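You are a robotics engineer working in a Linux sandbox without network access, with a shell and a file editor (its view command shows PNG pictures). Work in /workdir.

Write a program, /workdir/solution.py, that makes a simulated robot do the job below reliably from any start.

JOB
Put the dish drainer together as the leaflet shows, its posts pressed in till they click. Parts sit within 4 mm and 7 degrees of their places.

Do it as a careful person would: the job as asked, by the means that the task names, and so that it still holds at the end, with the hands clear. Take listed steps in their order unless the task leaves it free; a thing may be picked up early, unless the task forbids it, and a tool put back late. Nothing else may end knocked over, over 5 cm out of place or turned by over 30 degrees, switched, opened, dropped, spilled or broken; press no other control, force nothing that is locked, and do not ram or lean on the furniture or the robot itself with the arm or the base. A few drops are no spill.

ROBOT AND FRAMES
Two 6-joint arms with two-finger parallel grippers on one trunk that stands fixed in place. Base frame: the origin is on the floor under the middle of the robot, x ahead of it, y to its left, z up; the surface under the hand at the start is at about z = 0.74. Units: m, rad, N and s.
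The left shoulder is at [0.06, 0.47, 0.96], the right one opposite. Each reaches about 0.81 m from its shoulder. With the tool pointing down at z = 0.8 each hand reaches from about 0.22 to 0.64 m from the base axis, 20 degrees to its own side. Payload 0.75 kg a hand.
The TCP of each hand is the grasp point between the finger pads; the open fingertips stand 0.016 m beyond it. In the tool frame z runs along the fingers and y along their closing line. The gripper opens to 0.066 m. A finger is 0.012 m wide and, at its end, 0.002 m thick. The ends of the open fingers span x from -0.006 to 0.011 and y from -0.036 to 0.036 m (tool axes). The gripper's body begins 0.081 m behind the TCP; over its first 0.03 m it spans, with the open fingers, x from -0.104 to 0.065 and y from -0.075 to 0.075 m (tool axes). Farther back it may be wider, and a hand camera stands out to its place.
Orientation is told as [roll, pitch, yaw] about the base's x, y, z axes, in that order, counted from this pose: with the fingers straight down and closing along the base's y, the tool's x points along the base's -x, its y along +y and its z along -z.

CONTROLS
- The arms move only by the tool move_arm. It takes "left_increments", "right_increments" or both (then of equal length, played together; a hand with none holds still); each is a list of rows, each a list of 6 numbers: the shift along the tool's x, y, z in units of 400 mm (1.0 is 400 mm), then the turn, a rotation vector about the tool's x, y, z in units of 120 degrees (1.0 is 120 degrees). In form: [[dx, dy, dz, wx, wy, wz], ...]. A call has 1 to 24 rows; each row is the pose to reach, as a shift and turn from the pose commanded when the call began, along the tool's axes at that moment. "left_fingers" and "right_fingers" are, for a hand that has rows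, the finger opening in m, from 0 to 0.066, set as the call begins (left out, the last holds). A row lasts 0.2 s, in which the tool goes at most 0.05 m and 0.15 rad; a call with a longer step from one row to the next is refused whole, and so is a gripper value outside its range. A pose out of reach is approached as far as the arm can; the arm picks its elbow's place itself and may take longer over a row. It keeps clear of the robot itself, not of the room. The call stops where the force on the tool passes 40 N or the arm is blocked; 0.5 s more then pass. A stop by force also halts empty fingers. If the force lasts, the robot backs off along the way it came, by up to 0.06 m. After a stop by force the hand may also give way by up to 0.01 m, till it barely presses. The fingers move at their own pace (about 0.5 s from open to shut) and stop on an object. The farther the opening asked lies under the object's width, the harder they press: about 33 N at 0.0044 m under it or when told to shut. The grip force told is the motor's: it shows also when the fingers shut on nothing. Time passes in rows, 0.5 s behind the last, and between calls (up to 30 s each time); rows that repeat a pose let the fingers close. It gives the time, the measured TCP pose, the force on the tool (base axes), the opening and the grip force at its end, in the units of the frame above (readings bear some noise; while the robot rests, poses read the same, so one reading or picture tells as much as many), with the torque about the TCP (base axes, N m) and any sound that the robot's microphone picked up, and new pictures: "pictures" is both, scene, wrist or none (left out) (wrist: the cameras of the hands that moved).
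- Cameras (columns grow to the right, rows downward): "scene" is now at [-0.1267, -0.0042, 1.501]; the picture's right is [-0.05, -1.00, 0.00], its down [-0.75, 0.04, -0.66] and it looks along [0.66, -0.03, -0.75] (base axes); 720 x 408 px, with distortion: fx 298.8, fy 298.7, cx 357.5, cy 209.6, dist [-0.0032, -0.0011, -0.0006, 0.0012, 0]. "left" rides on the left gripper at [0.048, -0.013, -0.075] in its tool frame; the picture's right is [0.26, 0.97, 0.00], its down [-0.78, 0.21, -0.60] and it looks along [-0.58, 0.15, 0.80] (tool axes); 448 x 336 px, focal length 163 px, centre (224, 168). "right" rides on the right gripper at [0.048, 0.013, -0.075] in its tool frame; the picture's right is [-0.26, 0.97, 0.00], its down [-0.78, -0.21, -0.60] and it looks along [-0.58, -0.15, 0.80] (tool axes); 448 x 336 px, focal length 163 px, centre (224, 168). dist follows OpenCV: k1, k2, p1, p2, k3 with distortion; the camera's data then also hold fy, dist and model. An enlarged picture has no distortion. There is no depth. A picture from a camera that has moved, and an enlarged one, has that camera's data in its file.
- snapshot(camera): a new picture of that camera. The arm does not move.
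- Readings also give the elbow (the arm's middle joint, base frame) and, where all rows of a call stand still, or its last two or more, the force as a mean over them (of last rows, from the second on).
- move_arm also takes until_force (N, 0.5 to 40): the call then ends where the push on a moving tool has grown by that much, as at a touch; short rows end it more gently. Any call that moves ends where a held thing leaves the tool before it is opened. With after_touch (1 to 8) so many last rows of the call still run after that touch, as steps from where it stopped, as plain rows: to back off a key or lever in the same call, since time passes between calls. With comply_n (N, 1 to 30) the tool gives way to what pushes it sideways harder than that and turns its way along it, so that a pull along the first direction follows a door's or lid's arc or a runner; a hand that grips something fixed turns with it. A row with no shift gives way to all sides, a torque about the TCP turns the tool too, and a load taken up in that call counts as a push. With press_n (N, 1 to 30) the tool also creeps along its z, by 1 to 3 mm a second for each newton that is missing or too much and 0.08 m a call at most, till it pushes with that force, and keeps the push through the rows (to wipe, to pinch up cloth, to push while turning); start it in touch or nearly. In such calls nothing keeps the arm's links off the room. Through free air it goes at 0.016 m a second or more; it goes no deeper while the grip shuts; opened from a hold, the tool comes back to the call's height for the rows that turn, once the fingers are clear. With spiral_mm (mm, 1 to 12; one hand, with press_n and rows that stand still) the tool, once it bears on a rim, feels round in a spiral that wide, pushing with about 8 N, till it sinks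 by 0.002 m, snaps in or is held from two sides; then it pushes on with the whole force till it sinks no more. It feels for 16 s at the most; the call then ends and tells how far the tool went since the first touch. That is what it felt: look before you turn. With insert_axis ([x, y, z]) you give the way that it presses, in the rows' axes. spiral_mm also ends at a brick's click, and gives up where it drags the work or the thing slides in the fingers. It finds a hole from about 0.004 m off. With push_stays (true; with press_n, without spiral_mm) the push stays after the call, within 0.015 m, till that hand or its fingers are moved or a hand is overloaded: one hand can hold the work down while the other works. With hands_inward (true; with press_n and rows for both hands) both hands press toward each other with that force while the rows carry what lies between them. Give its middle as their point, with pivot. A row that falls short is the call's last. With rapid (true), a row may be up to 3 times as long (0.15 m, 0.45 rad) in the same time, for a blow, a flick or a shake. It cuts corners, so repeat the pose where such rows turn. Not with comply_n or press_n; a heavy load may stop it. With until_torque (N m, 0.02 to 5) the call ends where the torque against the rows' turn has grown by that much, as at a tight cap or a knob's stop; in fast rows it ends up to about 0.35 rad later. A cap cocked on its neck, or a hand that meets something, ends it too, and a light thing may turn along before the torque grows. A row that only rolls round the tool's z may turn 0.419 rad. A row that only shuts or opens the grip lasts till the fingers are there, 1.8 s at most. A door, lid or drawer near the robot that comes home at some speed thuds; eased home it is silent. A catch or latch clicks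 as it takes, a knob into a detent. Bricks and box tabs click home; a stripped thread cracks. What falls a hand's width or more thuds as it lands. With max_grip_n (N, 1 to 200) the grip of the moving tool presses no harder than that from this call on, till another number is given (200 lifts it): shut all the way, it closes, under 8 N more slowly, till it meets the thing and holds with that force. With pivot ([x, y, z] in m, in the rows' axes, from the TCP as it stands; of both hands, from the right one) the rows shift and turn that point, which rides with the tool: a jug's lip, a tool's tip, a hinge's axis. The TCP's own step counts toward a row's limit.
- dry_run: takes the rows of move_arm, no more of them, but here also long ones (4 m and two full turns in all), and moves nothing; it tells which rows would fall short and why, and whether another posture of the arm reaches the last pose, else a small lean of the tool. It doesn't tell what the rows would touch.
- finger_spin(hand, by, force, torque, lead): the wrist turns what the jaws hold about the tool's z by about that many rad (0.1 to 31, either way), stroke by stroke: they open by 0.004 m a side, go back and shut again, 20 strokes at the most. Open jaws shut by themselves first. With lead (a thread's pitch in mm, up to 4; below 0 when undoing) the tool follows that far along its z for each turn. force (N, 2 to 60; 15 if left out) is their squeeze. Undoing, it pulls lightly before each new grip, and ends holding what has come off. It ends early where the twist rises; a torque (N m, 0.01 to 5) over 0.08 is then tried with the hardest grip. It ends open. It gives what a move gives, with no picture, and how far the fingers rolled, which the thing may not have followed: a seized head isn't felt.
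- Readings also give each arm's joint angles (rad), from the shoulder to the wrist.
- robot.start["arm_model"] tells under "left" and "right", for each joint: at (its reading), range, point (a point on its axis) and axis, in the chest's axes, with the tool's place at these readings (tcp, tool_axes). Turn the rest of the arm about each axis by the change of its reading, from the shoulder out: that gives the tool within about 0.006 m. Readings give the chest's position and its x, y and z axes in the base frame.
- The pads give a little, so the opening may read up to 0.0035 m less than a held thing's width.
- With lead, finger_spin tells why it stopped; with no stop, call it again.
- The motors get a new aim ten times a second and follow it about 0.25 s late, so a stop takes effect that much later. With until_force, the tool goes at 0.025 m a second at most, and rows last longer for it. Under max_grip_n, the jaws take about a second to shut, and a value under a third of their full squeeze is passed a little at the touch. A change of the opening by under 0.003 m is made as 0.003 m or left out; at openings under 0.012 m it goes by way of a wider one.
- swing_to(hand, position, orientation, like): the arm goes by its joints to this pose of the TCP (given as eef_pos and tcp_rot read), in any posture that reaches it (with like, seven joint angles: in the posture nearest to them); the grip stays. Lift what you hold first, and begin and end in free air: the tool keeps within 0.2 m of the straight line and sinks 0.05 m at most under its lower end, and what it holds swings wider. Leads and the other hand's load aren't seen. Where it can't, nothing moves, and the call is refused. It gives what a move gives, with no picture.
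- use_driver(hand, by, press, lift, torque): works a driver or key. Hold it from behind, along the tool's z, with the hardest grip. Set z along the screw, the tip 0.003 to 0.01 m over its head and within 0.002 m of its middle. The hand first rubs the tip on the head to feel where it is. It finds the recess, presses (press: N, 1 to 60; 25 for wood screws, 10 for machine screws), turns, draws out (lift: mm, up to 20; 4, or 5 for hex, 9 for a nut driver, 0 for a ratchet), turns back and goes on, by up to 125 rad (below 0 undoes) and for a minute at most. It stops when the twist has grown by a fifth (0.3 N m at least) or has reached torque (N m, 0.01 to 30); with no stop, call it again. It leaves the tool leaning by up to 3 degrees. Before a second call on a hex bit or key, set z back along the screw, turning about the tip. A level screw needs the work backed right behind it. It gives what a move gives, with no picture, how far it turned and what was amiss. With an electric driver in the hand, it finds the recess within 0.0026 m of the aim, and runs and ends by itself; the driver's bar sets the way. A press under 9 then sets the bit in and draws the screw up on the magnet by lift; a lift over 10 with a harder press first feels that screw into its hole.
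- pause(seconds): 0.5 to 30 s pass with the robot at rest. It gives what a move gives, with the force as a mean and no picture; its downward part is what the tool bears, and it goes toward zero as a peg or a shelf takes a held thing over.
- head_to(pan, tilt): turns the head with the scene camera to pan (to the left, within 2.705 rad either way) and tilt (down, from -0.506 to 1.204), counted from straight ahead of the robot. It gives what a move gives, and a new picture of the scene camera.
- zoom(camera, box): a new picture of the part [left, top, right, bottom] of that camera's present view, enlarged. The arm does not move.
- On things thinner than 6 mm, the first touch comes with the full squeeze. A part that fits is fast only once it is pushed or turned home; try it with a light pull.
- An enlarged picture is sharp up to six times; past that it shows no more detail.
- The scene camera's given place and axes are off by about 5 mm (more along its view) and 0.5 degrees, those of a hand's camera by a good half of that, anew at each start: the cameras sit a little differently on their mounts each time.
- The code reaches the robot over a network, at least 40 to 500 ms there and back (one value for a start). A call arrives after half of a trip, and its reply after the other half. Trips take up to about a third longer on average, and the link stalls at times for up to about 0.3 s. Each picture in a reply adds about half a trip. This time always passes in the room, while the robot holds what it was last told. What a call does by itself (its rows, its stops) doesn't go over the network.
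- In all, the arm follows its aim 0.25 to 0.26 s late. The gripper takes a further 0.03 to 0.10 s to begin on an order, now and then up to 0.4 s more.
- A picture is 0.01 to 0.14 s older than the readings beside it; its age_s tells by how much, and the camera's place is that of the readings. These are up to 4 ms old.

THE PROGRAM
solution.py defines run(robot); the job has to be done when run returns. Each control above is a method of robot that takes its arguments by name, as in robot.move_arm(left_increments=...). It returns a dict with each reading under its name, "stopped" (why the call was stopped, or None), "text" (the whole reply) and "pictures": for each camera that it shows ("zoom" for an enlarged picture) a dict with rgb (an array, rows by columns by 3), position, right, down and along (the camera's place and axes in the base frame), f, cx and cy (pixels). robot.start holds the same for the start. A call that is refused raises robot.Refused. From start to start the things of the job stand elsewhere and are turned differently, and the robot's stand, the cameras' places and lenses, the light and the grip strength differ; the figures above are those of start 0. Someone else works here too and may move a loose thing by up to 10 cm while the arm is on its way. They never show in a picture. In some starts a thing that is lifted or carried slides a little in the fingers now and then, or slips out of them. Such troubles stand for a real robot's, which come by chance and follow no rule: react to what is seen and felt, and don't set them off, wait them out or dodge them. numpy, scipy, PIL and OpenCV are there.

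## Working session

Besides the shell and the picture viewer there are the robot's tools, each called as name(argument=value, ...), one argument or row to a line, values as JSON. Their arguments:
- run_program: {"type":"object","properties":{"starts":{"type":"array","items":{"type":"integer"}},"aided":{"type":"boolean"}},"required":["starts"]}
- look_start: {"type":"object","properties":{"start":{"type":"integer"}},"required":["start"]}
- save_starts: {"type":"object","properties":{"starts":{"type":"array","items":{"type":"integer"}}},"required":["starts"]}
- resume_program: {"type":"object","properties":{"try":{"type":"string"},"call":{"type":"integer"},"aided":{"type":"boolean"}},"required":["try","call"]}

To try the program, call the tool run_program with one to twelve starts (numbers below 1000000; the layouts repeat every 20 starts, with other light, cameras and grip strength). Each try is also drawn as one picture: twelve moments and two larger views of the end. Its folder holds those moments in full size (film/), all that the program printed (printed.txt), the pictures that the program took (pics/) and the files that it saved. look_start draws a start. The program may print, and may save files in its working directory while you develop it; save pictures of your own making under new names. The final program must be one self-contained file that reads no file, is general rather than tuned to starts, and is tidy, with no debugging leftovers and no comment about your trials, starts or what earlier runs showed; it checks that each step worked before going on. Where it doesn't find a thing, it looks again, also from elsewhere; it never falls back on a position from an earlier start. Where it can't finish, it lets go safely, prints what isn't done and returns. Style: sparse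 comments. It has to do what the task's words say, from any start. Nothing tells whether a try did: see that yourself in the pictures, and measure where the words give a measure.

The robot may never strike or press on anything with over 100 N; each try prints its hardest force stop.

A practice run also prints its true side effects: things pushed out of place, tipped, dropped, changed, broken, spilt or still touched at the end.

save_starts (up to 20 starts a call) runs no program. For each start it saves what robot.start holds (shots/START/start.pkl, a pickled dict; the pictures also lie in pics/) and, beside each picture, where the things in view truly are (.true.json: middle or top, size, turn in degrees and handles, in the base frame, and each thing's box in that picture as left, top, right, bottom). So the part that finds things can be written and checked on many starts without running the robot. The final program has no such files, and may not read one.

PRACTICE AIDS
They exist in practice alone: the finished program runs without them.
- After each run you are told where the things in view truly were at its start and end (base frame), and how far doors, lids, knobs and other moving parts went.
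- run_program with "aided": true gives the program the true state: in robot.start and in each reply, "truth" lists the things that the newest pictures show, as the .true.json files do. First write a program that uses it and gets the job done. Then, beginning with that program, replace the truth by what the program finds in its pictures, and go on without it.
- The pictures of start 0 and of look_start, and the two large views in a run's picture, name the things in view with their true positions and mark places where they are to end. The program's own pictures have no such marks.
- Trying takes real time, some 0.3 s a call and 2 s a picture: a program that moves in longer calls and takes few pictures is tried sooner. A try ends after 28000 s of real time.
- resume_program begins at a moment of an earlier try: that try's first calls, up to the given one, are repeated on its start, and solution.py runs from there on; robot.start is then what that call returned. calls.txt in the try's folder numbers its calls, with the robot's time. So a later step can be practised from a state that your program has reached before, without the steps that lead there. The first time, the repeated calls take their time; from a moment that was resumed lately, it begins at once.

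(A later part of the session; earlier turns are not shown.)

```bash
cd /workdir/dev; cat s7_job.py | head -420
```

```text
# ---------------------------------------------------------------- handling parts

class Handler(Finder):
    def views_of(self, arm, near, wide):
        return [self.zoom(arm.name, near, 0.012), self.zoom("scene", wide)]

    def grip_play(self, part, shift_mm, turn_deg):
        """A covariance for a held part that moves about the pads, by amounts along the tool's axes."""
        L = np.eye(6)
        L[:3, 3:] = np.cross(np.eye(3), self.foot(part) - part.grasp.pad).T
        return L @ np.diag(spread_of(shift_mm, turn_deg) ** 2) @ L.T

    def foot(self, part):
        return self.belief.value[part.name][:3, 3]

    def tool_for(self, part, seat, turn, height):
        return (along if seat.host else raised)(self.seat_pose(seat), height) @ turn @ inv(self.belief.value[part.name])

    def standing(self, part, seat):
        """How far the part is off the seat: sideways at its foot, in height, and in tilt."""
        D = inv(self.seat_pose(seat)) @ self.where(part)
        ends = part.shape.hull[part.shape.hull[:, 2] < 4 * MM] if part.shape.folds < 4 else np.zeros((1, 3))
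        side = min(norm((apply(D, ends) - apply(turn, ends))[:, :2]).max() for turn in part.shape.turns)
        return side, D[2, 3], tilt_of(D)

    def sits(self, part, seat, height=0.004):
        return (np.array(self.standing(part, seat)) < (0.004, height, 6.5 * DEG)).all()

    def level(self, host):
        """A seated host that a part has tipped falls back."""
        if host and host.seat:
            T = self.belief.value[host.name]
            self.belief.value[host.name] = flat(*T[:2, 3], host.seat.pose[2, 3], yaw_of(T))

    def follow_host(self, views, host):
        if host:
            self.level(host)
            slacks = [self.play(host, (0.5, 0.5, 0.1), (0, 0, 0.2)), self.play(host, (4, 4, 0.1), (0, 0, 2))]
            if host.seat:
                slacks.insert(1, self.play(host, 1, (3, 3, 1), np.zeros(3)))
            if not self.observe(views, host, *slacks):
                raise Trouble("the %s has been moved" % host.name, host)

    def approach(self, arm, part, grasp, hold):
        """Hovers before the part and measures it; False if it stands elsewhere than planned."""
        planned, host = self.hull(part), part.holder
        hover = along(self.where(part) @ hold, -BACK)
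        self.travel(arm, hover, 0.066 if Room(self, arm).clearance(hover, 0.066) > 0.012 else max(grasp.opening, 0.03), beside=part)
        views = self.views_of(arm, planned, np.vstack([planned, self.hull(host)]) if host else planned)
        self.follow_host(views[1:], host)
        if not self.observe(views, part, self.play(part, 1, 1), self.play(part, 5, 5)):
            raise Trouble("the %s is not where it was" % part.name, part)
        return norm(self.hull(part) - planned).max() < 0.012

    def withdraw(self, arm, grasp):
        self.relax(arm)
        self.grip(arm, grasp.opening, 3)
        self.anchor(arm)
        self.glide(arm, along(arm.pose, -BACK), grasp.pad, 0.02, 0.006)

    def take_hold(self, arm, part, grasp, hold):
        T, pad = self.where(part) @ hold, frame(grasp.pad)
        self.grip(arm, grasp.opening, 2)
        if self.glide(arm, along(T, -0.025), grasp.pad) or norm(arm.force) < 12:
            self.glide(arm, raised(T, 0.005 * grasp.touches), grasp.pad, 0.009, 0.002)
            if grasp.touches:
                self.sink(arm, T, grasp.pad)
        miss = arm.miss(T, grasp.pad)
        if norm(miss[:3] * (1, 1, 0.5 if grasp.touches else 1)) < 5 * MM:
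            self.grip(arm, 0.0, 5)
        note("  grip %.1f" % (arm.width / MM), miss[:3] / MM, miss[3:] / DEG)  # DEV
        if not max(grasp.width - 4.5 * MM, 0.8 * MM) < arm.width < grasp.width + 3 * MM:
            self.withdraw(arm, grasp)
            raise Trouble("the hand did not get hold of the %s" % part.name, part)
        off = untwist(inv(arm.pose @ pad) @ T @ pad) * (1, 0, 1, 0, 1, 0)
        self.put(part, arm.pose @ pad @ twist(off) @ inv(hold @ pad), np.zeros(6), arm)
        part.grasp = grasp
        self.belief.loosen(part.name, self.grip_play(part, (1.2, 0.5, 1.2), 2.0))

    def release(self, part, seat):
        """Lets go of a part that is borne by the seat."""
        arm = part.holder
        self.put(part, self.seated(part, seat) if self.sits(part, seat, 0.008) else self.where(part), spread_of(1.5, 1.5), seat.host)
        part.seat = seat if seat.host else None
        self.withdraw(arm, part.grasp)
        if not self.confirm(part, arm) or (part.seat and not self.sits(part, seat, 0.008)):
            raise Trouble("the %s is not seen in its place" % part.name, part)
        note("PLACED", part.name, np.array(self.standing(part, seat)) / (MM, MM, DEG))  # DEV

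    def comes_along(self, arm, seat):
        """Whether the seat's host has been lifted off the table."""
        host, saved, before = seat.host, self.belief.snapshot(), self.seat_pose(seat)
        views = self.views_of(arm, apply(before, corners(mm(-70, -70, 0), mm(70, 70, 25))), self.hull(host))
        seen = self.observe(views, host, self.play(host, (2, 2, 6), (2, 2, 1), seat.pose[:3, 3]))
        moved = gap(before, self.seat_pose(seat))
        note("  host moved", moved[:3] / MM, moved[3:] / DEG)  # DEV
        self.belief.restore(saved)
        return not seen or moved[2] > 4.5 * MM

    def draw_out(self, part):
        """Lifts the part out of its seat in short steps, and puts it back if it binds there."""
        arm, seat, foot = part.holder, part.seat, self.foot(part)
        self.relax(arm)
        start, axis = arm.pose, self.seat_pose(seat)[:3, 2]
        drag, checks = 5.5, [0.012, seat.depth + 0.006]
        for _ in range(20 + int(seat.depth / 0.002)):
            miss = arm.miss(start, foot)
            height = -miss[:3] @ axis
            note("  draw h %.1f" % (height / MM), miss[:2] / MM, miss[3:] / DEG, arm.force, arm.lead * 1e3)  # DEV
            if height > checks[0] or (-arm.force[2] > drag and height > 0.005):
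                if self.comes_along(arm, seat):
                    break
                drag, checks = max(drag, 1 - arm.force[2]), [h for h in checks if h > height]
                if not checks:
                    part.seat = None
                    return
            wish = 0.6 * miss
            wish[:3] += axis * (0.6 * height + 0.004)
            if self.nudge(arm, arm.step_for(wish, foot), 2):
                break
        self.sink(arm, start, foot)
        self.release(part, seat)
        raise Trouble("the %s binds in its seat" % part.name, part)

    def look_at_seat(self, part, seat):
        arm = part.holder
        near = np.vstack([self.hull(part), apply(self.seat_pose(seat), corners(mm(-45, -55, 15), mm(45, 55, 15)))])
        views = self.views_of(arm, near, near) + [self.zoom(self.other(arm).name, near)]
        self.follow_host(views, seat.host)
        if not self.observe(views, part, self.grip_play(part, (0.5, 0.2, 0.5), 1.0), self.grip_play(part, (4, 0.5, 4), (5, 8, 5)),
                            self.grip_play(part, (6, 0.5, 6), (12, 20, 8))):
            raise Trouble("the %s is not seen in the hand" % part.name, part)
        note("  standing", np.array(self.standing(part, seat)) / (MM, MM, DEG))  # DEV

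    def examine(self, part):
        """Finds how a held part lies in the fingers, trying its turns about their closing line."""
        arm, held, pad = part.holder, self.belief.value[part.name], frame(part.grasp.pad)
        around = apply(arm.pose, part.grasp.pad + corners(-0.08 * np.ones(3), 0.08 * np.ones(3)))
        views, fits = self.views_of(arm, around, around), []
        for lean in np.arange(-80, 81, 20) * DEG:
            self.belief.value[part.name] = pad @ twist(np.r_[0, 0, 0, lean * EY]) @ inv(pad) @ held
            fit = self.match(views, part, self.grip_play(part, (6, 0.5, 6), (6, 9, 6)), 3000)
            fits.append((fit.support * (fit.count > 20) - 0.03 * abs(lean), self.belief.value[part.name], fit))
        note("  examine", ["%.2f" % f[0] for f in fits])  # DEV
        support, self.belief.value[part.name], fit = max(fits, key=lambda f: f[0])
        if support < part.shape.trust:
            self.belief.value[part.name] = held
            raise Trouble("the %s is not seen in the hand" % part.name, part)
        fit.accept()

    def feed(self, part, seat, turn):
        """Lowers the part onto its seat's mouth, steering its foot; True once it has sunk in."""
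        arm, borne = part.holder, 0
        span = 0.0 if part.shape.folds > 2 else norm(part.shape.feet[:, :2]).max()
        steer = spread_of(0.3, (4, 4, 0.3 * MM / max(span, 0.003) / DEG))
        for k in range(30):
            foot = self.foot(part)
            miss = arm.miss(self.tool_for(part, seat, turn, seat.depth), foot)
            over, off, bears = -miss[2], norm(miss[:2]) + span * abs(miss[5]), arm.force[2] > 4.5
            note("  feed over %.1f off %.1f" % (over / MM, off / MM), miss[:2] / MM, miss[3:] / DEG, arm.force, arm.lead * 1e3)  # DEV
            if over < -0.0045:
                return True
            borne += bears
            if borne > 9:
                break
            if bears and borne == 3:
                self.look_at_seat(part, seat)
                continue
            step = (1.0 if bears else 0.45) * arm.step_for(miss * (1, 1, 0, 1, 1, 1), foot, steer * (1, 1, 20, 1, 1, 1), (2e-3, 1e-5, 1e-5, 0.02, 0.02, 0.02))
            if not bears and (over < 0 or off < 1.2 * MM + 0.25 * over + 0.1 * MM * k):
                step += arm.step_for(np.r_[-1.5 * MM * EZ, 0, 0, 0], foot)
            if self.nudge(arm, step, 2):
                break
        return False

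    def sink(self, arm, T, point, short=-0.003):
        """Lowers the tool's `point` till it is borne, which should be with the tool at T, or is only `short` above."""
        self.relax(arm)
        for _ in range(int(norm(arm.miss(T, point)[:3]) / 0.005) + 8):
            miss = arm.miss(T, point)
            note("  sink h %.1f" % (-miss[2] / MM), miss[:2] / MM, miss[3:] / DEG, arm.force)  # DEV
            if arm.force[2] > (4.5 if -miss[2] < 0.004 else 9) or -miss[2] < short:
                break
            wish = 0.4 * miss
            wish[2] = np.clip(0.6 * miss[2], -0.008, -0.002)
            if self.nudge(arm, arm.step_for(wish, point), 2):
                break

    def press(self, arm, point, clicks):
        """Pushes the tool's `point` straight down till a further click is heard or the fingers slide."""
        top = start = apply(arm.pose, point)
        for _ in range(16):
            here = apply(arm.pose, point)
            note("  press", (here - top) / MM, arm.force, arm.lead * 1e3)  # DEV
            if self.clicks > clicks or arm.force[2] > 33 or start[2] - here[2] > 0.004 or norm(here - top) > 0.008:
                break
            if arm.force[2] < 4:
                start = here
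            sideways = 0.4 * arm.force[:2] * (arm.force[2] > 4) - 600 * (here - top)[:2]
            if self.push(arm, point, np.r_[sideways, -4]):
                break
        return self.clicks > clicks

    def insert(self, part, seat, turn, click):
        """Puts the held part into the seat; a post is pressed home if `click`, and else left loose."""
        arm, clicks = part.holder, self.clicks
        self.travel(arm, self.tool_for(part, seat, turn, seat.depth + 0.018), beside=seat.host)
        for _ in range(4):
            self.look_at_seat(part, seat)
            T = self.tool_for(part, seat, turn, seat.depth + 0.008)
            if norm(gap(arm.pose, T)[3:]) > 10 * DEG:
                raise Trouble("the %s has turned in the fingers" % part.name)
            self.glide(arm, T, self.foot(part), 0.008, 0.002)
            if not seat.depth:
                break
            if self.feed(part, seat, turn):
                self.look_at_seat(part, seat)
                if self.sits(part, seat, seat.depth - 0.003):
                    break
            self.relax(arm)
            self.glide(arm, raised(arm.pose, 0.014), self.foot(part))
        else:
            raise Trouble("the %s does not go in" % part.name, part)
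        self.level(seat.host)
        seated = self.tool_for(part, seat, turn, 0.0)
        if click:
            self.sink(arm, seated, self.foot(part), 0.002)
            self.press(arm, self.foot(part), clicks)
        elif part.shape.pokes and seat.host:
            self.glide(arm, raised(seated, 0.005), self.foot(part), 0.003, 0.002)
        else:
            self.sink(arm, seated, self.foot(part))
        part.clicked = self.clicks > clicks
        self.release(part, seat)

    def poke(self, post):
        """Presses a post that stands loose in its socket home from above."""
        arms, shape, clicks = list(self.arms.values()), post.shape, self.clicks
        access = Access(arms, Room(self, None, [post]), shape, shape.pokes, self.where(post), 0.01)
        while True:
            a, f, s = np.unravel_index(access.cost.argmin(), access.cost.shape)
            if np.isinf(access.cost[a, f, s]):
                raise Trouble("no hand reaches the head of the %s" % post.name)
            if access.checked(f, s):
                break
        arm, grasp, hold = arms[a], shape.pokes[f], shape.turns[s] @ shape.pokes[f].pose
        note("POKE", post.name, arm.name, access.cost[a, f, s], f)  # DEV
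        self.park(self.other(arm))
        if self.approach(arm, post, grasp, hold):
            T = self.where(post) @ hold
            self.grip(arm, grasp.opening, 5)
            self.glide(arm, raised(T, 0.007), grasp.pad, 0.012, 0.0015)
            self.sink(arm, T, grasp.pad)
            post.clicked = self.press(arm, grasp.pad, clicks)
            self.relax(arm)
            self.glide(arm, along(raised(arm.pose, 0.01), -0.03), grasp.pad, 0.015, 0.006)


# ---------------------------------------------------------------- the job

class Job(Handler):
    def __init__(self, robot):
        super().__init__(robot)
        self.base = self.add("base", Base())
        self.hoop_board, self.post_board = self.add("hoop board", HoopBoard()), self.add("post board", PostBoard())
        self.cup, self.dish = self.add("cutlery cup", Cup()), self.add("sponge dish", Dish())
        self.racks = {}
        hoops = self.stock("hoop", Hoop(), [Seat(self.hoop_board, *p, 10, 26) for p in HoopBoard.HOOPS])
        dividers = self.stock("divider", Divider(), [Seat(self.post_board, *p, 10, 17) for p in PostBoard.DIVIDERS])
        posts = self.stock("post", Post(), [Seat(self.post_board, *p, 12, 16) for p in PostBoard.POSTS])
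        self.steps = [
            (hoops, [Seat(self.base, *p, Base.FLOOR, 18) for p in Base.HOOPS]),
            ([self.dish], [Seat(self.base, *Base.PEGS, Base.FLOOR, 12)]),
            ([self.cup], [Seat(self.base, *Base.WELL, Base.FLOOR, 14)]),
            (dividers, [Seat(self.cup, 0, y, 4, 76) for y in Cup.SLOTS]),
            (posts, [Seat(self.base, *p, 11, 13) for p in Base.POSTS])]
        self.places = {part: seats for parts, seats in self.steps for part in parts}

    def add(self, name, shape):
        thing = Thing(name, shape)
        self.belief.put(name, np.eye(4), np.zeros(6))
        self.things.append(thing)
        return thing

    def stock(self, name, shape, seats):
        parts = [self.add("%s %d" % (name, k + 1), shape) for k in range(len(seats))]
        for part, seat in zip(parts, seats):
            part.holder, part.seat, self.racks[part] = seat.host, seat, seats
            self.belief.put(part.name, seat.pose, spread_of((0.7, 0.7, 0.3), 1.0))
        return parts

    def survey(self):
        arms = list(self.arms.values())
        for arm in arms:
            self.anchor(arm)
        self.send({arm: arm.rows(self.joint_line(arm, arm.q, arm.joints(self.parking(arm))[0])) for arm in arms}, width=0.066)
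        self.scene = View(self.take(self.robot.head_to(pan=0.0, tilt=0.95))["pictures"]["scene"])
        views = self.overview()
        for thing in (self.base, self.cup, self.post_board, self.dish, self.hoop_board):
            self.locate(thing, views)
        self.earlier = views + [self.scene]
        for thing in self.things:
            thing.first = self.hull(thing) if thing.known else None

    def fence(self):
        """Keeps the hands off the wall on the left and off the leaflet behind the base."""
        left = self.arms["left"]
        left.wall = max(left.wall, self.hull(self.hoop_board)[:, 1].max() + 0.07)
        far, y = self.hull(self.base)[:, 0].max() + 0.015, self.where(self.base)[1, 3]
        self.keep_out = [solid([(far + d + 0.42 * z, y + s, TABLE + z) for d in (0, 0.3) for s in (-0.2, 0.35) for z in (0, 0.28)])]

    def calibrate(self, arm):
        """Learns the arm's joint offsets from pictures of the base taken in different postures."""
        fingers = False
        for k, (yaw, lean, side) in enumerate(((0, 0, 0), (-60, 25, 0), (60, 20, -50), (0, 25, 40))):
            fingers = fingers or self.calibrate_fingers(arm)
            base = self.where(self.base)
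            way = base[:3, 3] - arm.chain.shoulder
            out = np.arctan2(way[1], way[0])
            tip = out + side * DEG * arm.out
            R = rot(lean * DEG * np.array([np.sin(tip), -np.cos(tip), 0])) @ rot((out + yaw * DEG * arm.out) * EZ) @ DOWN
            gaze = R @ unit((-0.33, 0, 1))
            height = 0.19 if k == 0 else 0.15
            T = frame(base[:3, 3] + gaze * (height + 0.05) / gaze[2] - R @ arm.mount[:3, 3], R)
            T[2, 3] = TABLE + height
            while np.isinf(arm.comfort(T)[1]) and norm(T[:2, 3] - arm.chain.shoulder[:2]) > 0.3:
                T[:2, 3] -= 0.01 * unit(T[:2, 3] - arm.chain.shoulder[:2])
            while Room(self, arm).clearance(T, 0.066) < 0.035 and T[2, 3] < 1.0:
                T = raised(T, 0.01)
            if np.isfinite(arm.comfort(T)[1]):
                self.travel(arm, T, margin=0.035)
                if not self.observe([self.zoom(arm.name, self.hull(self.base))], self.base, self.play(self.base, (0.2, 0.2, 0), 0)):
                    raise Trouble("the base has been moved", self.base)
        arm.calibrated = True
        self.park(arm)

    def park(self, arm):
        """Takes the hand aside, to where its camera sees the base from the side."""
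        x, y, z = self.where(self.base)[:3, 3]
        T = self.aimed(arm, np.array([min(x - 0.08, 0.38), np.clip(y + arm.out * 0.36, -0.42, 0.42), 1.03]), np.array([x, y, z + 0.03]))
        self.go(arm, self.parking(arm) if T is None else T)

    def vacant(self, part, seats):
        return [s for s in seats if not any(t.seat is s for t in self.things if t is not part)]

    def done(self, part):
        return part.known and part.seat in self.places[part] and (part.clicked if part.shape.pokes else self.sits(part, part.seat))

    def levels(self, part, P):
        """The height of the free surface, of the table or the post board, over each of the table's points P; zero where there is none."""
        view, room = self.zoom("scene", P, 0.0), Room(self, None, [part])

        def colours(points):
            return view.logs()[tuple(view.project(points).clip(0, (view.w - 1, view.h - 1)).astype(int).T[::-1])]

        def depth(body):
            return (body[:, :3] @ (P + 5 * MM * EZ).T + body[:, 3:]).max(0)
        tint = colours(P) - np.median(colours(apply(self.where(self.base), frame_edges(176, 121, 0)[:, :3])), 0)
        screened = hidden(view.pose[:3, 3], P - 0.004 * EX, [Trunk.plate] + placed(self.where(part), [part.shape.envelope]))
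        bare = screened | ((tint.mean(1) > -0.55) & (np.ptp(tint, axis=1) < 0.25))
        level = TABLE * (bare & (np.min([depth(body) for body in room.flats], 0) > 0.002))
        level[depth(*placed(self.where(self.post_board), self.post_board.shape.flats)) < 0] = TABLE + 0.01
        return level * (cKDTree(room.cloud[room.cloud[:, 2] < TABLE + 0.12, :2]).query(P[:, :2])[0] > 0.005)

    def spots(self, part, ways):
        """Open places for the part in each of these ways of lying, turned every way: near the middle and near the part."""
        if not ways:
            return []
        grid = np.insert(np.mgrid[0.19:0.64:0.005, -0.56:0.56:0.005], 2, TABLE, 0).transpose(1, 2, 0)
        P = grid.reshape(-1, 3)
        level, spots = self.levels(part, P), []
        central = np.max([norm(P - arm.chain.shoulder) for arm in self.arms.values()], 0)
        for way in ways:
            rest, period = part.shape.resting(rot(np.array(way) * DEG), 0.0)
            for yaw in yaw_of(self.where(self.base)) + np.arange(0, period - 0.1, np.pi / 4):
                T, patch = flat(0, 0, 0, yaw) @ rest, np.zeros((41, 41), np.uint8)
                cv2.fillConvexPoly(patch, cv2.convexHull(np.round(20 + apply(T, part.shape.hull)[:, 1::-1] / 0.005).astype(np.int32)), 1)
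                patch, plane = cv2.dilate(patch, np.ones((3, 3), np.uint8)), level.reshape(grid.shape[:2])
                low, high = (op(plane, patch, borderValue=0).ravel() for op in (cv2.erode, cv2.dilate))
                free = (low > 0) & (low == high)
                for order in (central, central, norm(P - self.where(part)[:3, 3])):
                    if free.any():
                        k = np.where(free, order, np.inf).argmin()
                        spots.append(Seat(None, *(np.r_[P[k, :2], level[k]] + T[:3, 3]) / MM, 0, T[:3, :3]))
                        free &= norm(P - P[k]) > 0.04
        return spots

    def stages(self, part, lying=False):
        """Where the part can stand, or also lie, for a while."""
        seats = self.vacant(part, self.racks.get(part, []) + (self.places[part] if part.shape.pokes else []))
        return seats + self.spots(part, ([] if part in self.racks else [(0, 0, 0)]) + (part.shape.falls if lying else []))

    def next_move(self, part, seat):
        move = self.plan(part, [seat])
        for lying, dear in ((False, 2.5), (True, 14)):
            if move.cost > dear:
                move = self.plan(part, [seat], self.stages(part, lying))
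        return move

    def fetch(self, parts, seat):
        for part in parts:
            move = self.next_move(part, seat)
            if move.arm:
                break
        else:
            raise Trouble("no hand can bring the %s to its place" % part.name)
        arm, shape, clicks = move.arm, part.shape, self.clicks
        grasp = shape.grasps[move.grasp]
        hold = move.start @ grasp.pose
        note("FETCH", part.name, arm.name, "%.2f lean %.0f" % (move.cost, np.arccos(-(self.where(part) @ hold)[2, 2]) / DEG), grasp.pose[:3, 3] / MM)  # DEV
        self.park(self.other(arm))
        try:
            if not self.approach(arm, part, grasp, hold) or self.done(part):
                return
            self.take_hold(arm, part, grasp, hold)
            if shape.pokes and self.clicks > clicks:
                part.clicked = True
                return self.release(part, part.seat)
```

```bash
cd /workdir/dev; sed -n 420,560p s7_job.py; cat d_log.py
```

```text
                return self.release(part, part.seat)
            if part.seat:
                self.draw_out(part)
        except Trouble:
            self.rating(arm, shape)[move.grasp] += 0.5
            raise
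        self.glide(arm, raised(arm.pose, 0.012), self.foot(part), 0.012, 0.004)

    def deliver(self, part, move, seat=None):
        """Puts the held part into its seat, or somewhere to be gripped anew."""
        note("DELIVER", part.name, "%.2f" % move.cost, move.stop is seat)  # DEV
        if not move.arm:
            raise Trouble("the %s cannot be brought to its place" % part.name, part)
        self.park(self.other(move.arm))
        self.insert(part, move.stop, move.turn, click=bool(part.shape.pokes) and move.stop is seat and not part.grasp.touches)

    def put_by(self, part):
        move = self.plan(part, self.stages(part))
        self.deliver(part, move if move.arm else self.plan(part, self.stages(part, lying=True)))

    def advance(self, parts, seats):
        """One move towards filling the step's farthest open seat."""
        for part in filter(None, map(self.held, self.arms.values())):
            if part not in parts:
                return self.put_by(part)
        source = self.seat_pose(self.racks.get(parts[0], seats)[0])[:3, 3]
        shoulder = min((arm.chain.shoulder for arm in self.arms.values()), key=lambda p: norm(p - source))
        seat = max((s for s in seats if not any(p.seat is s and self.done(p) for p in parts)),
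                   key=lambda s: norm(self.seat_pose(s)[:3, 3] - shoulder))
        todo = sorted((p for p in parts if not self.done(p)),
                      key=lambda p: (not isinstance(p.holder, Arm), p.seat is not seat, norm(self.where(p)[:3, 3] - self.where(self.base)[:3, 3])))
        part = todo[0]
        if isinstance(part.holder, Arm):
            self.deliver(part, self.next_move(part, seat), seat)
        elif part.shape.pokes and part.seat is seat and self.sits(part, seat, 0.006):
            self.poke(part)
        else:
            self.fetch(todo[:1] if part.seat is seat else todo, seat)

    def recover(self, thing):
        """Finds a thing again: where it was, in a seat nearby, or anywhere on the table."""
        if thing.known and (self.confirm(thing) or self.look_closer(thing)):
            return
        last = self.where(thing)
        seats = [seat for seat in self.vacant(thing, self.racks.get(thing, []) + self.places.get(thing, [])) if seat.host.known]
        for seat in seats:
            if norm(self.seat_pose(seat)[:2, 3] - last[:2, 3]) < 0.015:
                self.put(thing, self.seat_pose(seat), spread_of((1, 1, 3), 2), seat.host)
                thing.seat = seat
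                if self.confirm(thing) or self.look_closer(thing):
                    return
        self.put(thing, last, spread_of(5, 5))
        thing.known, thing.clicked, thing.seat = False, False, None
        self.search(thing)
        for seat in seats:
            if self.sits(thing, seat, 0.008):
                self.put(thing, self.seated(thing, seat), spread_of(1.5, 1.5), seat.host)
                thing.seat = seat
                self.confirm(thing)
        note("FOUND", thing.name, self.hull(thing).mean(0) / MM, "tilt %.0f" % (tilt_of(self.where(thing)) / DEG), bool(thing.seat))  # DEV

    def regroup(self, doubted):
        """Takes the hands aside and checks the doubted things and all that stands free."""
        for arm in self.arms.values():
            self.go(arm, self.parking(arm), 0.04)
        for thing in self.things:
            if thing.holder is None or thing in doubted:
                self.examine(thing) if isinstance(thing.holder, Arm) else self.recover(thing)

    def assemble(self):
        doubted, troubles, most, checked = [t for t in self.things if not t.known], 0, 0, False
        for _ in range(120):
            try:
                if doubted:
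                    self.regroup(doubted)
                    doubted = []
                if not self.keep_out:
                    self.fence()
                for arm in self.arms.values():
                    if not arm.calibrated:
                        self.calibrate(arm)
                done = [part for part in self.places if self.done(part)]
                if len(done) > most:
                    troubles, most = 0, len(done)
                if len(done) < len(self.places):
                    checkpoint(self)  # DEV
                    checked = False
                    self.advance(*next(step for step in self.steps if not all(part in done for part in step[0])))
                elif checked:
                    return
                else:
                    doubted, checked = done, True
            except Trouble as trouble:
                note("TROUBLE", trouble)  # DEV
                doubted, troubles = doubted + [trouble.thing], troubles + 1
                if troubles > 6:
                    raise
        raise Trouble("the job takes too many moves")

    def set_down(self, part):
        """Leaves a held part in a free place, or else lowers it till it is borne."""
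        arm = part.holder
        try:
            self.put_by(part)
        except Trouble:
            if part.holder is arm:
                self.sink(arm, raised(arm.pose, TABLE - self.hull(part)[:, 2].min()), self.foot(part))
                self.lose(part)
                self.withdraw(arm, part.grasp)

    def stand_down(self):
        for arm in self.arms.values():
            try:
                if self.held(arm):
                    self.set_down(self.held(arm))
                self.go(arm, self.parking(arm), 0.04)
            except (Trouble, self.robot.Refused) as trouble:
                print("The %s hand stays where it is: %s." % (arm.name, trouble))

    def work(self):
        try:
            self.survey()
            self.assemble()
        except (Trouble, self.robot.Refused) as trouble:
            print("Stopped: %s." % trouble)
        self.stand_down()
        left = [part.name for part in self.places if not self.done(part)]
        print("Not done: %s." % ", ".join(left) if left else "The dish drainer is put together.")


def run(robot):
    Job(robot).work()


import pickle,time,traceback
np.set_printoptions(precision=2,suppress=True,linewidth=200)
NOTES=[]
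def note(*a):
    t=' '.join('s%.2f n%d m%.0f x%.1f'%(x.support,x.count,x.merit,norm(x.x/np.where(x.sigma>0,x.sigma,1))) if isinstance(x,Fit) else str(x) for x in a)
    NOTES.append('%4d %s'%(len(LOG.log)-1+OFFSET if LOG else 0,t))
    if not t.startswith(' ') and not t.startswith('FETCH') and not t.startswith('DELI') or not LOG: print(NOTES[-1])
LOG=None
class Logged:
    def __init__(s,r): s.r=r; s.start=r.start; s.Refused=r.Refused; s.log=[('start',{},r.start,None)]; s.rig=None; s.truth=r.start.get('truth')
    def __getattr__(s,name):
        def f(**k):
            st=(dict(s.rig.belief.value),{t.name:(t.holder and t.holder.name,t.known) for t in s.rig.things})
            r=getattr(s.r,name)(**k)
            if r.get('truth') and r.get('pictures'): s.truth=r['truth']
            s.log.append((name,k,{**r,'pictures':{c:{a:b for a,b in p.items() if a!='rgb'} for c,p in r.get('pictures',{}).items()}},st))
            odd=[l for l in r['text'].split('\n') if name=='move_arm' and not l.startswith(('left','right','clock','chest','head','stops so far','hardest press','stopped in'))]
            if odd or r.get('stopped'): note(' TEXT',r.get('stopped'),odd)
            return r
        return f
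    def save(s):
        pickle.dump(s.log,open('log.pkl','wb')); open('notes.txt','w').write('\n'.join(NOTES)+'\n')
def main(job):
    if RESUME: job.survey=lambda:None
    job.work()
import io,types
class _P(pickle.Pickler):
    def persistent_id(s,o):
        if isinstance(o,type) and globals().get(o.__name__) is o and o.__module__==Job.__module__: return ('c',o.__name__)
        if o is LOG: return ('log',)
        if isinstance(o,View): o.cache={}
class _U(pickle.Unpickler):
    def persistent_load(s,p): return LOG if p[0]=='log' else globals()[p[1]]
def checkpoint(job):
    if LOG: _P(open('state_%d.pkl'%(len(LOG.log)-1+OFFSET),'wb')).dump(job)
OFFSET=0; RESUME=None
def run(robot):
    global LOG,OFFSET
    LOG=Logged(robot); t=time.process_time()
    try:
        if RESUME:
            import glob
            job=_U(open('/workdir/runs/%s/state_%d.pkl'%RESUME,'rb')).load(); OFFSET=RESUME[1]
        else: job=Job(LOG)
        LOG.rig=job; main(job)
    except Exception: note('ERROR',' | '.join(l.strip() for l in traceback.format_exc().split('\n') if l.startswith('  File') or not l.startswith(' '))[-300:])
    finally: note('cpu %.0f calls %d'%(time.process_time()-t,len(LOG.log))); LOG.save()
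```

```bash
cd /workdir/dev; cat s3_belief.py s5_plan.py
```

```text
# ---------------------------------------------------------------- belief

def spread_of(shift_mm, turn_deg):
    return np.r_[np.broadcast_to(shift_mm, 3) * MM, np.broadcast_to(turn_deg, 3) * DEG]


class Belief:
    """One Gaussian over the calibrations (vectors) and the poses of things (frames)."""

    def __init__(self):
        self.value, self.index, self.cov = {}, {}, np.zeros((0, 0))

    def put(self, key, value, sigma):
        sigma = np.asarray(sigma, float)
        if key not in self.index:
            self.index[key] = slice(len(self.cov), len(self.cov) + len(sigma))
            self.cov = np.pad(self.cov, (0, len(sigma)))
        i = self.index[key]
        self.value[key] = value
        self.cov[i, :] = self.cov[:, i] = 0
        self.cov[i, i] = np.diag(sigma ** 2) if sigma.ndim == 1 else sigma

    def loosen(self, key, sigma):
        i = self.index[key]
        self.cov[i, i] += np.diag(sigma ** 2) if sigma.ndim == 1 else sigma

    def sigma(self, key):
        return np.sqrt(np.diag(self.cov)[self.index[key]])

    def stepped(self, key, dx):
        v = self.value[key]
        return nudged(v, dx) if v.ndim == 2 else v + dx

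    def jacobian(self, pose, keys):
        H = np.zeros((6, len(self.cov)))
        T = pose(self.value)
        for key in keys:
            i = self.index[key]
            for k, e in enumerate(np.eye(i.stop - i.start)):
                D = pose({**self.value, key: self.stepped(key, 1e-4 * e)})
                W = D[:3, :3] @ T[:3, :3].T
                H[:, i.start + k] = 1e4 * np.r_[D[:3, 3] - T[:3, 3], (W - W.T)[[2, 0, 1], [1, 2, 0]] / 2]
        return T, H

    def absorb(self, H, root, fit):
        """Takes in a fit of the quantity H.state + noise = root.x."""
        gain = np.linalg.solve(root, H @ self.cov).T
        dx = gain @ fit.x
        self.cov = self.cov - gain @ (np.eye(len(fit.x)) - fit.cov) @ gain.T
        for key, i in self.index.items():
            self.value[key] = self.stepped(key, dx[i])

    def snapshot(self):
        return dict(self.value), self.cov.copy()

    def restore(self, saved):
        self.value.update(saved[0])
        n = len(saved[1])
        self.cov[:n, :] = self.cov[:, :n] = 0
        self.cov[:n, :n] = saved[1]


# ---------------------------------------------------------------- arms

JOINTS = [0, 1, 3, 4, 5, 6]


class Chain:
    """Kinematics of one arm as its motors tell it."""

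    def __init__(self, model, chest):
        self.range = np.array(model["range"])[JOINTS]
        axis, point = unit(np.array(model["axis"])[JOINTS]), np.array(model["point"])[JOINTS] + chest
        T = np.eye(4)
        axes, points = [], []
        for a, p, q in zip(axis, point, np.array(model["at"])[JOINTS]):
            axes.append(T[:3, :3] @ a)
            points.append(apply(T, p))
            R = rot(-q * a)
            T = T @ frame(p - R @ p, R)
        T = T @ frame(np.array(model["tcp"]) + chest, Rotation.from_matrix(np.array(model["tool_axes"]).T).as_matrix())
        self.sign = np.sign([a[k] for a, k in zip(axes, (2, 1, 1, 2, 1, 2))])
        self.shoulder = points[1]
        self.upper = (points[2] - points[1]) * (1, 0, 1)
        self.fore = norm(points[4] - points[2])
        self.hand = norm(T[:3, 3] - points[4])
        self.tool = np.round(T[:3, :3])

    def links(self, q):
        """The elbow and the wrist for one set of joints or a stack of them."""
        waist, upper, fore = np.moveaxis(q * self.sign, -1, 0)[:3]

        def link(lean):
            return np.stack([np.sin(lean) * np.cos(waist), np.sin(lean) * np.sin(waist), np.cos(lean)], -1)
        elbow = self.shoulder + norm(self.upper) * link(upper + np.arctan2(self.upper[0], self.upper[2]))
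        return elbow, elbow + self.fore * link(upper + fore)

    def forward(self, q):
        a = q * self.sign
        R = rot(a[0] * EZ) @ rot(a[1] * EY)
        elbow = self.shoulder + R @ self.upper
        R = R @ rot(a[2] * EY)
        wrist = elbow + self.fore * R[:, 2]
        R = R @ rot(a[3] * EZ) @ rot(a[4] * EY) @ rot(a[5] * EZ)
        return frame(wrist + self.hand * R[:, 2], R @ self.tool)

    def inverse(self, T):
        """Joints for one pose or a stack of them (elbow up, wrist bent down), and the wrist's distance."""
        d = T[..., :3, 3] - self.hand * T[..., :3, 2] - self.shoulder
        l1, l2, far = norm(self.upper), self.fore, norm(d)
        waist = np.arctan2(d[..., 1], d[..., 0])
        aim = np.arctan2(np.hypot(d[..., 0], d[..., 1]), d[..., 2])
        upper = aim - np.arccos(np.clip((l1 ** 2 + far ** 2 - l2 ** 2) / (2 * l1 * far), -1, 1))
        fore = aim + np.arccos(np.clip((l2 ** 2 + far ** 2 - l1 ** 2) / (2 * l2 * far), -1, 1))
        upper = upper - np.arctan2(self.upper[0], self.upper[2])
        arm = Rotation.from_euler("ZY", np.c_[np.ravel(waist), np.ravel(fore)]).as_matrix().reshape(T[..., :3, :3].shape)
        W = np.swapaxes(arm, -1, -2) @ T[..., :3, :3] @ self.tool.T
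        roll, spin = np.arctan2(W[..., 1, 2], W[..., 0, 2]), np.arctan2(W[..., 2, 1], -W[..., 2, 0])
        bend = np.arccos(np.clip(W[..., 2, 2], -1, 1))
        return np.stack([waist, upper, fore - upper, roll, bend, spin], -1) * self.sign, far


class Arm:
    """An arm whose true pose is its reading corrected by joint offsets and a shift of its base.

    Friction and sag keep each joint off its command by a lead, which lies at an end of its slack while it moves.
    """
    STIFFNESS = np.array([200, 300, 200, 50, 90, 15])

    def __init__(self, side, start, belief):
        self.name, self.belief, self.holder = side, belief, None
        self.out = 1 if side == "left" else -1
        self.wall = 0.595 if side == "left" else 0.8
        self.chain = Chain(start["arm_model"][side], np.array(start["chest position"]))
        belief.put(side, np.zeros(15), np.r_[np.array([1.2, 0.6, 0.6, 3, 2.5, 3]) * DEG, [5 * MM] * 3, spread_of((2, 2, 4), 0.4)])
        self.read(start)
        self.whole = View(start["pictures"][side])
        self.mount = inv(self.reading) @ self.whole.told
        self.command = self.reading
        self.lead = np.zeros(6)
        self.ratings, self.calibrated = {}, False

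    def read(self, reply):
        side = self.name
        R = Rotation.from_euler("xyz", reply[side + "_tcp_rot"]).as_matrix() @ DOWN
        self.reading = frame(reply[side + "_eef_pos"], R)
        self.q, self.angles = self.chain.inverse(self.reading)[0], reply[side + "_joint angles"]
        self.force = np.array(reply.get(side + "_mean force", reply[side + "_ft_force"]), float)
        self.width = reply[side + "_grip_width"]

    def true(self, q, values=None):
        cal = (values or self.belief.value)[self.name]
        T = self.chain.forward(q + cal[:6])
        T[:3, 3] += cal[6:9]
        return T

    @property
    def pose(self):
        return self.true(self.q)

    def lens(self, values):
        return self.mount @ twist(values[self.name][9:])

    def joints(self, T):
        cal = self.belief.value[self.name]
        T = np.array(T)
        T[..., :3, 3] -= cal[6:9]
        q, far = self.chain.inverse(T)
        return q - cal[:6], far

    def leeway(self, q):
        """How much nearer the elbow and the wrist may come to the wall and its sill, and the elbow to what is behind."""
        elbow, wrist = self.chain.links(q)
        side = np.maximum(self.out * elbow[..., 1] + 0.11, self.out * wrist[..., 1] + np.where(wrist[..., 2] > 1.15, 0.11, 0.085))
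        return np.minimum(self.wall - side, elbow[..., 0] - self.chain.shoulder[0] + 0.05)

    def comfort(self, T):
        """Joints for the pose or poses, and a cost that is infinite out of reach."""
        q, far = self.joints(T)
        lo, hi = self.chain.range.T
        ok = ((q > lo + 0.05) & (q < hi - 0.05)).all(-1) & (far < 0.596) & (far > 0.16)
        ok &= (q[..., 4] > 0.25) & (np.abs(q[..., 3]) < 1.45) & (np.abs(q[..., 0]) < 2.0) & (self.leeway(q) > 0)
        cost = (np.maximum(far - 0.565, 0) / 0.03) ** 2 + 0.4 * q[..., 3] ** 2 + (np.maximum(0.6 - q[..., 4], 0) / 0.35) ** 2
        return q, np.where(ok, cost, np.inf)

    def slope(self, point):
        """How the tool's `point` and its orientation move with each joint."""
        here = self.pose @ frame(point)
        return 1e4 * np.array([gap(here, self.true(self.q + 1e-4 * u) @ frame(point)) for u in np.eye(6)]).T

    def slack(self, q):
        """The least and the greatest lead at which each joint stands still."""
        reach = norm((self.chain.links(q)[1] - self.chain.shoulder)[:2])
        return 1e-3 * np.array([(-2, -6.5 - 78 * reach, -8, -3, -2.5, -3), (2, 3.5 - 20 * reach, 0, 3, 1.5, 3)])

    def taken_up(self, q, step):
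        """The commands' lead with the slack against `step` taken up."""
        lead, (least, most) = self.lead.copy(), self.slack(q)
        for j, play in ((1, 0.006), (2, 0.002), (4, 0.002)):
            if step[j] > (8e-4 if j == 1 else 2e-3) and lead[j] < most[j] - play:
                lead[j] = most[j]
            if step[j] < -2e-3 and lead[j] > least[j] + play:
                lead[j] = least[j]
        return lead

    def free_lead(self):
        """The commands' lead without any push."""
        least, most = self.slack(self.q)
        return np.clip(self.lead, least - 0.002, most + 0.002)

    def rows(self, path):
        """The poses to command so that the joints go through `path`."""
        poses, at, self.lead = [self.command], self.q, self.free_lead()
        for q in path:
            self.lead = self.taken_up(q, q - at)
            self.lead[1] = np.clip(self.lead[1], *self.slack(q)[:, 1])
            poses += self.bridge(poses[-1], self.chain.forward(q + self.lead))
            at = q
        return poses[1:]

    @staticmethod
    def bridge(A, B):
        x = gap(A, B)
        n = int(max(norm(x[:3]) / 0.048, norm(x[3:]) / 0.145)) + 1
        return [nudged(A, x * k / n) for k in range(1, n + 1)]

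    def miss(self, T, point):
        return gap(self.pose @ frame(point), T @ frame(point))

    def step_for(self, wish, point, scale=spread_of(0.5, 0.4), freedom=(0.05,) * 6):
        """The joint step that best moves the tool's `point` by `wish`."""
        J = self.slope(point) / scale[:, None]
        return np.linalg.solve(J.T @ J + np.diag(np.power(freedom, -2)), J.T @ (wish / scale))


# ---------------------------------------------------------------- planning

class Seat:
    """A place in a host, or in the open; a part rises by `depth` mm before it is free of it."""

    def __init__(self, host, x, y, z, depth, R=None):
        self.host, self.pose, self.depth = host, frame(mm(x, y, z), R), depth * MM


BACK = 0.05


class Room:
    """What a hand and its load have to keep clear of, as things stand."""

    def __init__(self, rig, arm, but=()):
        clouds = [Trunk.cloud]
        self.flats = Trunk.solids + list(rig.keep_out) + [np.array([[0, -a.out, 0, a.wall]]) for a in rig.arms.values()]
        for thing in rig.things:
            if thing.known and not any(link in but or link is arm for link in thing.chain()):
                T = rig.where(thing)
                clouds.append(apply(T, thing.shape.cloud))
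                self.flats += placed(T, thing.shape.flats)
        clouds += [apply(other.pose, Gripper.cloud(other.width)) for other in rig.arms.values() if arm and other is not arm]
        self.cloud = np.vstack(clouds)

    def around(self, p, radius):
        return self.cloud[norm(self.cloud - p) < radius]

    def floor(self, P):
        return min(P[:, 2].min() - TABLE, distance(P, self.flats))

    def clearance(self, T, width, load=None, cloud=None):
        """`load` is a shape and its pose in the tool's frame."""
        P = apply(inv(T), self.cloud if cloud is None else cloud)
        least = min(Gripper.distance(P, width), self.floor(apply(T, Gripper.outline(width))))
        if load:
            shape, held = load
            P = apply(inv(held), P)
            least = min(least, distance(P[norm(P - shape.middle) < 0.11], [shape.envelope]), self.floor(apply(T @ held, shape.hull)))
        return least


def crowding(clearance):
    return np.inf if clearance < 1.5 * MM else (max(9 * MM - clearance, 0) / (4 * MM)) ** 2


class Access:
    """What it costs to hold a shape at a pose, by arm, grasp and turn of its symmetry; hopeful till the room is checked."""

    def __init__(self, arms, room, shape, grasps, pose, rise):
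        self.room, self.grasps, self.lift = room, grasps, frame(rise * EZ)
        self.near = room.around(pose[:3, 3], 0.3)
        self.tools = T = pose @ np.array([shape.turns @ g.pose for g in grasps])
        low = (T[..., 2, :3] @ np.array([g.outline.T for g in grasps])).min(2) + T[..., 2, 3]
        ease = np.array([[g.touches] for g in grasps]) * (0.005 + np.maximum(apply(pose, shape.hull)[:, 2].min() - low, 0))
        T[..., 2, 3] += ease
        lean = np.where(low + ease > TABLE, np.arccos(np.clip(-T[..., 2, 2], -1, 1)), np.inf)
        reach = [np.max([arm.comfort(P)[1] for P in (T, along(T, -BACK), self.lift @ T)], 0) for arm in arms]
        self.cost = np.array(reach) + (lean / (63 * DEG)) ** 2
        self.seen = np.zeros(lean.shape, bool)

    def checked(self, f, s):
        """Whether the room's share of this cost was known; it is now."""
        if self.seen[f, s]:
            return True
        g, T, cost = self.grasps[f], self.tools[f, s], 0.0
        for tool, width in ((T, g.opening), (along(T, -BACK / 2), g.opening), (along(T, -BACK), g.opening), (self.lift @ T, g.width)):
            if np.isfinite(cost):
                cost = max(cost, crowding(self.room.clearance(tool, width, cloud=self.near)))
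        self.cost[:, f, s] += cost
        self.seen[f, s] = True
        return False


Move = namedtuple("Move", "cost arm grasp start stop turn", defaults=[None] * 5)


class Planner(Rig):
    keep_out = ()
    PARK = (0.32, 0.46, 1.02)

    def other(self, arm):
        return next(a for a in self.arms.values() if a is not arm)

    def load(self, arm):
        part = self.held(arm)
        return part and (part.shape, self.belief.value[part.name])

    def rating(self, arm, shape):
        """The grasps' own costs, raised where the hand's camera would not see the part's feet."""
        if shape not in arm.ratings:
            costs = []
            for g in shape.grasps:
                P = apply(inv(g.pose), shape.feet)
                seen = arm.whole.inside(arm.whole.pixels(apply(inv(arm.mount), P)), 8) & ~hidden(arm.mount[:3, 3], P, Gripper.fingers(g.width))
                fits = Gripper.distance(apply(inv(g.pose), shape.cloud), g.opening) > 3 * MM
                costs.append(g.cost + 1.2 * (1 - seen.mean()) + 1.5 * (not seen.any()) if fits else np.inf)
            arm.ratings[shape] = np.array(costs)
        return arm.ratings[shape]

    def seat_pose(self, seat):
        return self.where(seat.host) @ seat.pose

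    def plan(self, part, seats, stages=()):
        """The first move on the cheapest way into one of the seats, if need be through stages where the part is gripped anew."""
        arms, shape, room = list(self.arms.values()), part.shape, Room(self, None, [part])
        grasps, own = shape.grasps, np.array([self.rating(arm, shape) for arm in arms])
        if part.holder in arms:
            grasps, own = grasps + [copy.copy(part.grasp)], np.c_[own, [np.inf, np.inf]]
            grasps[-1].pose = inv(self.belief.value[part.name])
        places = list(seats) + list(stages)
        stops = [Access(arms, room, shape, grasps, self.seat_pose(seat), seat.depth + 0.018) for seat in places]
        source = Access(arms, room, shape, grasps, self.where(part), part.seat.depth + 0.012 if part.seat else 0.02)
        while stops:
            hold = np.array([stop.cost.min(2) for stop in stops])
            onward = np.r_[np.zeros(len(seats)), np.full(len(stages), np.inf)]
            for _ in range(4):
                arrive = (hold + onward[:, None, None]).min(0)
                onward = np.minimum(onward, (own + 0.6 * hold + arrive).min((1, 2)) + 1.5)
            moves, at, sure = [], source, True
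            while at not in stops[:len(seats)]:
                total = own + 0.6 * at.cost.min(2) + arrive
                in_hand = at is source and part.holder in arms
                if in_hand:
                    total[:] = np.inf
                    total[arms.index(part.holder), -1] = arrive[arms.index(part.holder), -1]
                a, f = np.unravel_index(total.argmin(), total.shape)
                if np.isinf(total[a, f]):
                    return Move(np.inf)
                n = (hold[:, a, f] + onward).argmin()
                s, t = at.cost[a, f].argmin(), stops[n].cost[a, f].argmin()
                moves.append(Move(total[a, f], arms[a], f, shape.turns[s], places[n], shape.turns[t]))
                sure = sure and (in_hand or at.checked(f, s)) and stops[n].checked(f, t)
                if not sure:
                    break
                at = stops[n]
            if sure:
                note("  plan", ["%.1f %s %d" % (m.cost, m.arm.name, m.grasp) for m in moves])  # DEV
                return moves[0]
        return Move(np.inf)

    def lifted(self, arm, q, height, load):
        """Joints that put the hand and its load above `height`, drawn in as far as the reach needs."""
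        T = arm.true(q)
        low = apply(T, Gripper.outline(arm.width))[:, 2].min()
        if load:
            low = min(low, apply(T @ load[1], load[0].hull)[:, 2].min())
        if low >= height:
            return q
        T = raised(T, height - low)
        inward = unit((arm.chain.shoulder - T[:3, 3]) * (1, 1, 0))
        for k in range(30):
            q, far = arm.joints(frame(0.005 * k * inward) @ T)
            if far < 0.59:
                break
        return q

    def route(self, arm, goal, width, margin):
        """Joint waypoints to `goal` by the lowest way that is clear."""
        room, load = Room(self, arm), self.load(arm)
        ends = [(arm.true(q)[:3, 3], room.clearance(arm.true(q), width, load)) for q in (arm.q, goal)]
        best, leeway = None, min(arm.leeway(arm.q), arm.leeway(goal), 0) - 0.008
        for height in TABLE + np.array([0, 0.05, 0.07, 0.09, 0.11, 0.13, 0.15, 0.18, 0.22]):
            stops = [arm.q, self.lifted(arm, arm.q, height, load), self.lifted(arm, goal, height, load), goal]
            short = 0.0
            for q0, q1 in zip(stops, stops[1:]):
                for q in self.joint_line(arm, q0, q1, 0.02) if q0 is not q1 else []:
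                    T = arm.true(q)
                    need = min([margin] + [c - 1.5 * MM + 0.2 * norm(T[:2, 3] - p[:2]) for p, c in ends])
                    short = max(short, need - room.clearance(T, width, load), 2 * (leeway - arm.leeway(q)))
            if best is None or short < max(best[0] - MM, 1e-9):
                best = short, stops
            if short <= 0:
                break
        note("  route", arm.name, "h %.2f short %.1f" % (height, best[0] / MM))  # DEV
        if best[0] > 0.6 * margin:
            raise Trouble("there is no clear way for the %s hand" % arm.name)
        return best[1]

    def lift_out(self, arm):
        """Raises a load that is still in or against something."""
        part = self.held(arm)
        for _ in range(7):
            if not part or distance(apply(inv(self.where(part)), Room(self, arm).cloud), [part.shape.envelope]) > 2.5 * MM:
                break
            self.relax(arm)
            self.glide(arm, raised(arm.pose, 0.018), self.belief.value[part.name][:3, 3], 0.008, 0.004)

    def watch(self, thing):
        fit = self.match([self.zoom("scene", self.hull(thing))], thing, self.play(thing, 1, 0.3))
        note("  watch", thing.name, fit)  # DEV
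        if fit.count > 60 and fit.support < 0.75 * thing.shape.trust:
            raise Trouble("the %s has been moved" % thing.name, thing)

    def travel(self, arm, T, width=None, margin=0.022, beside=None):
        """Takes the hand to T; before it goes down there, it checks that the thing `beside` has stayed in place."""
        self.lift_out(arm)
        stops = self.route(arm, arm.joints(T)[0], max(arm.width, width or 0), margin)
        legs = [self.joint_line(arm, q0, q1) if q0 is not q1 else [] for q0, q1 in zip(stops, stops[1:])]
        descends = beside and legs[1] and arm.true(stops[2])[2, 3] > T[2, 3] + 0.02
        for k, path in enumerate([legs[0] + legs[1], legs[2]] if descends else [sum(legs, [])]):
            if k:
                self.watch(beside.chain()[-1])
            if self.follow(arm, path, width=None if k else width):
                raise Trouble("the %s hand was stopped on its way" % arm.name)

    def parking(self, arm):
        return frame(np.array(self.PARK) * (1, arm.out, 1), DOWN)

    def aimed(self, arm, eye, target):
        """The easiest pose that has the hand's camera at `eye`, looking past the fingers at `target`."""
        ray, way = unit(np.array([-0.12, 0, 1])), unit(target - eye)
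        R = Rotation.align_vectors([way], [ray])[0].as_matrix()
        poses = np.array([frame(eye, rot(a * way) @ R) @ frame(-arm.mount[:3, 3]) for a in np.arange(12) * np.pi / 6])
        q, cost = arm.comfort(poses)
        cost = cost + 0.3 * q[:, 5] ** 2
        return poses[cost.argmin()] if np.isfinite(cost.min()) else None

    def go(self, arm, T, margin=0.022):
        if norm(arm.pose[:3, 3] - T[:3, 3]) > 0.04 or norm(gap(arm.pose, T)[3:]) > 0.15:
            self.travel(arm, T, margin=margin)
```

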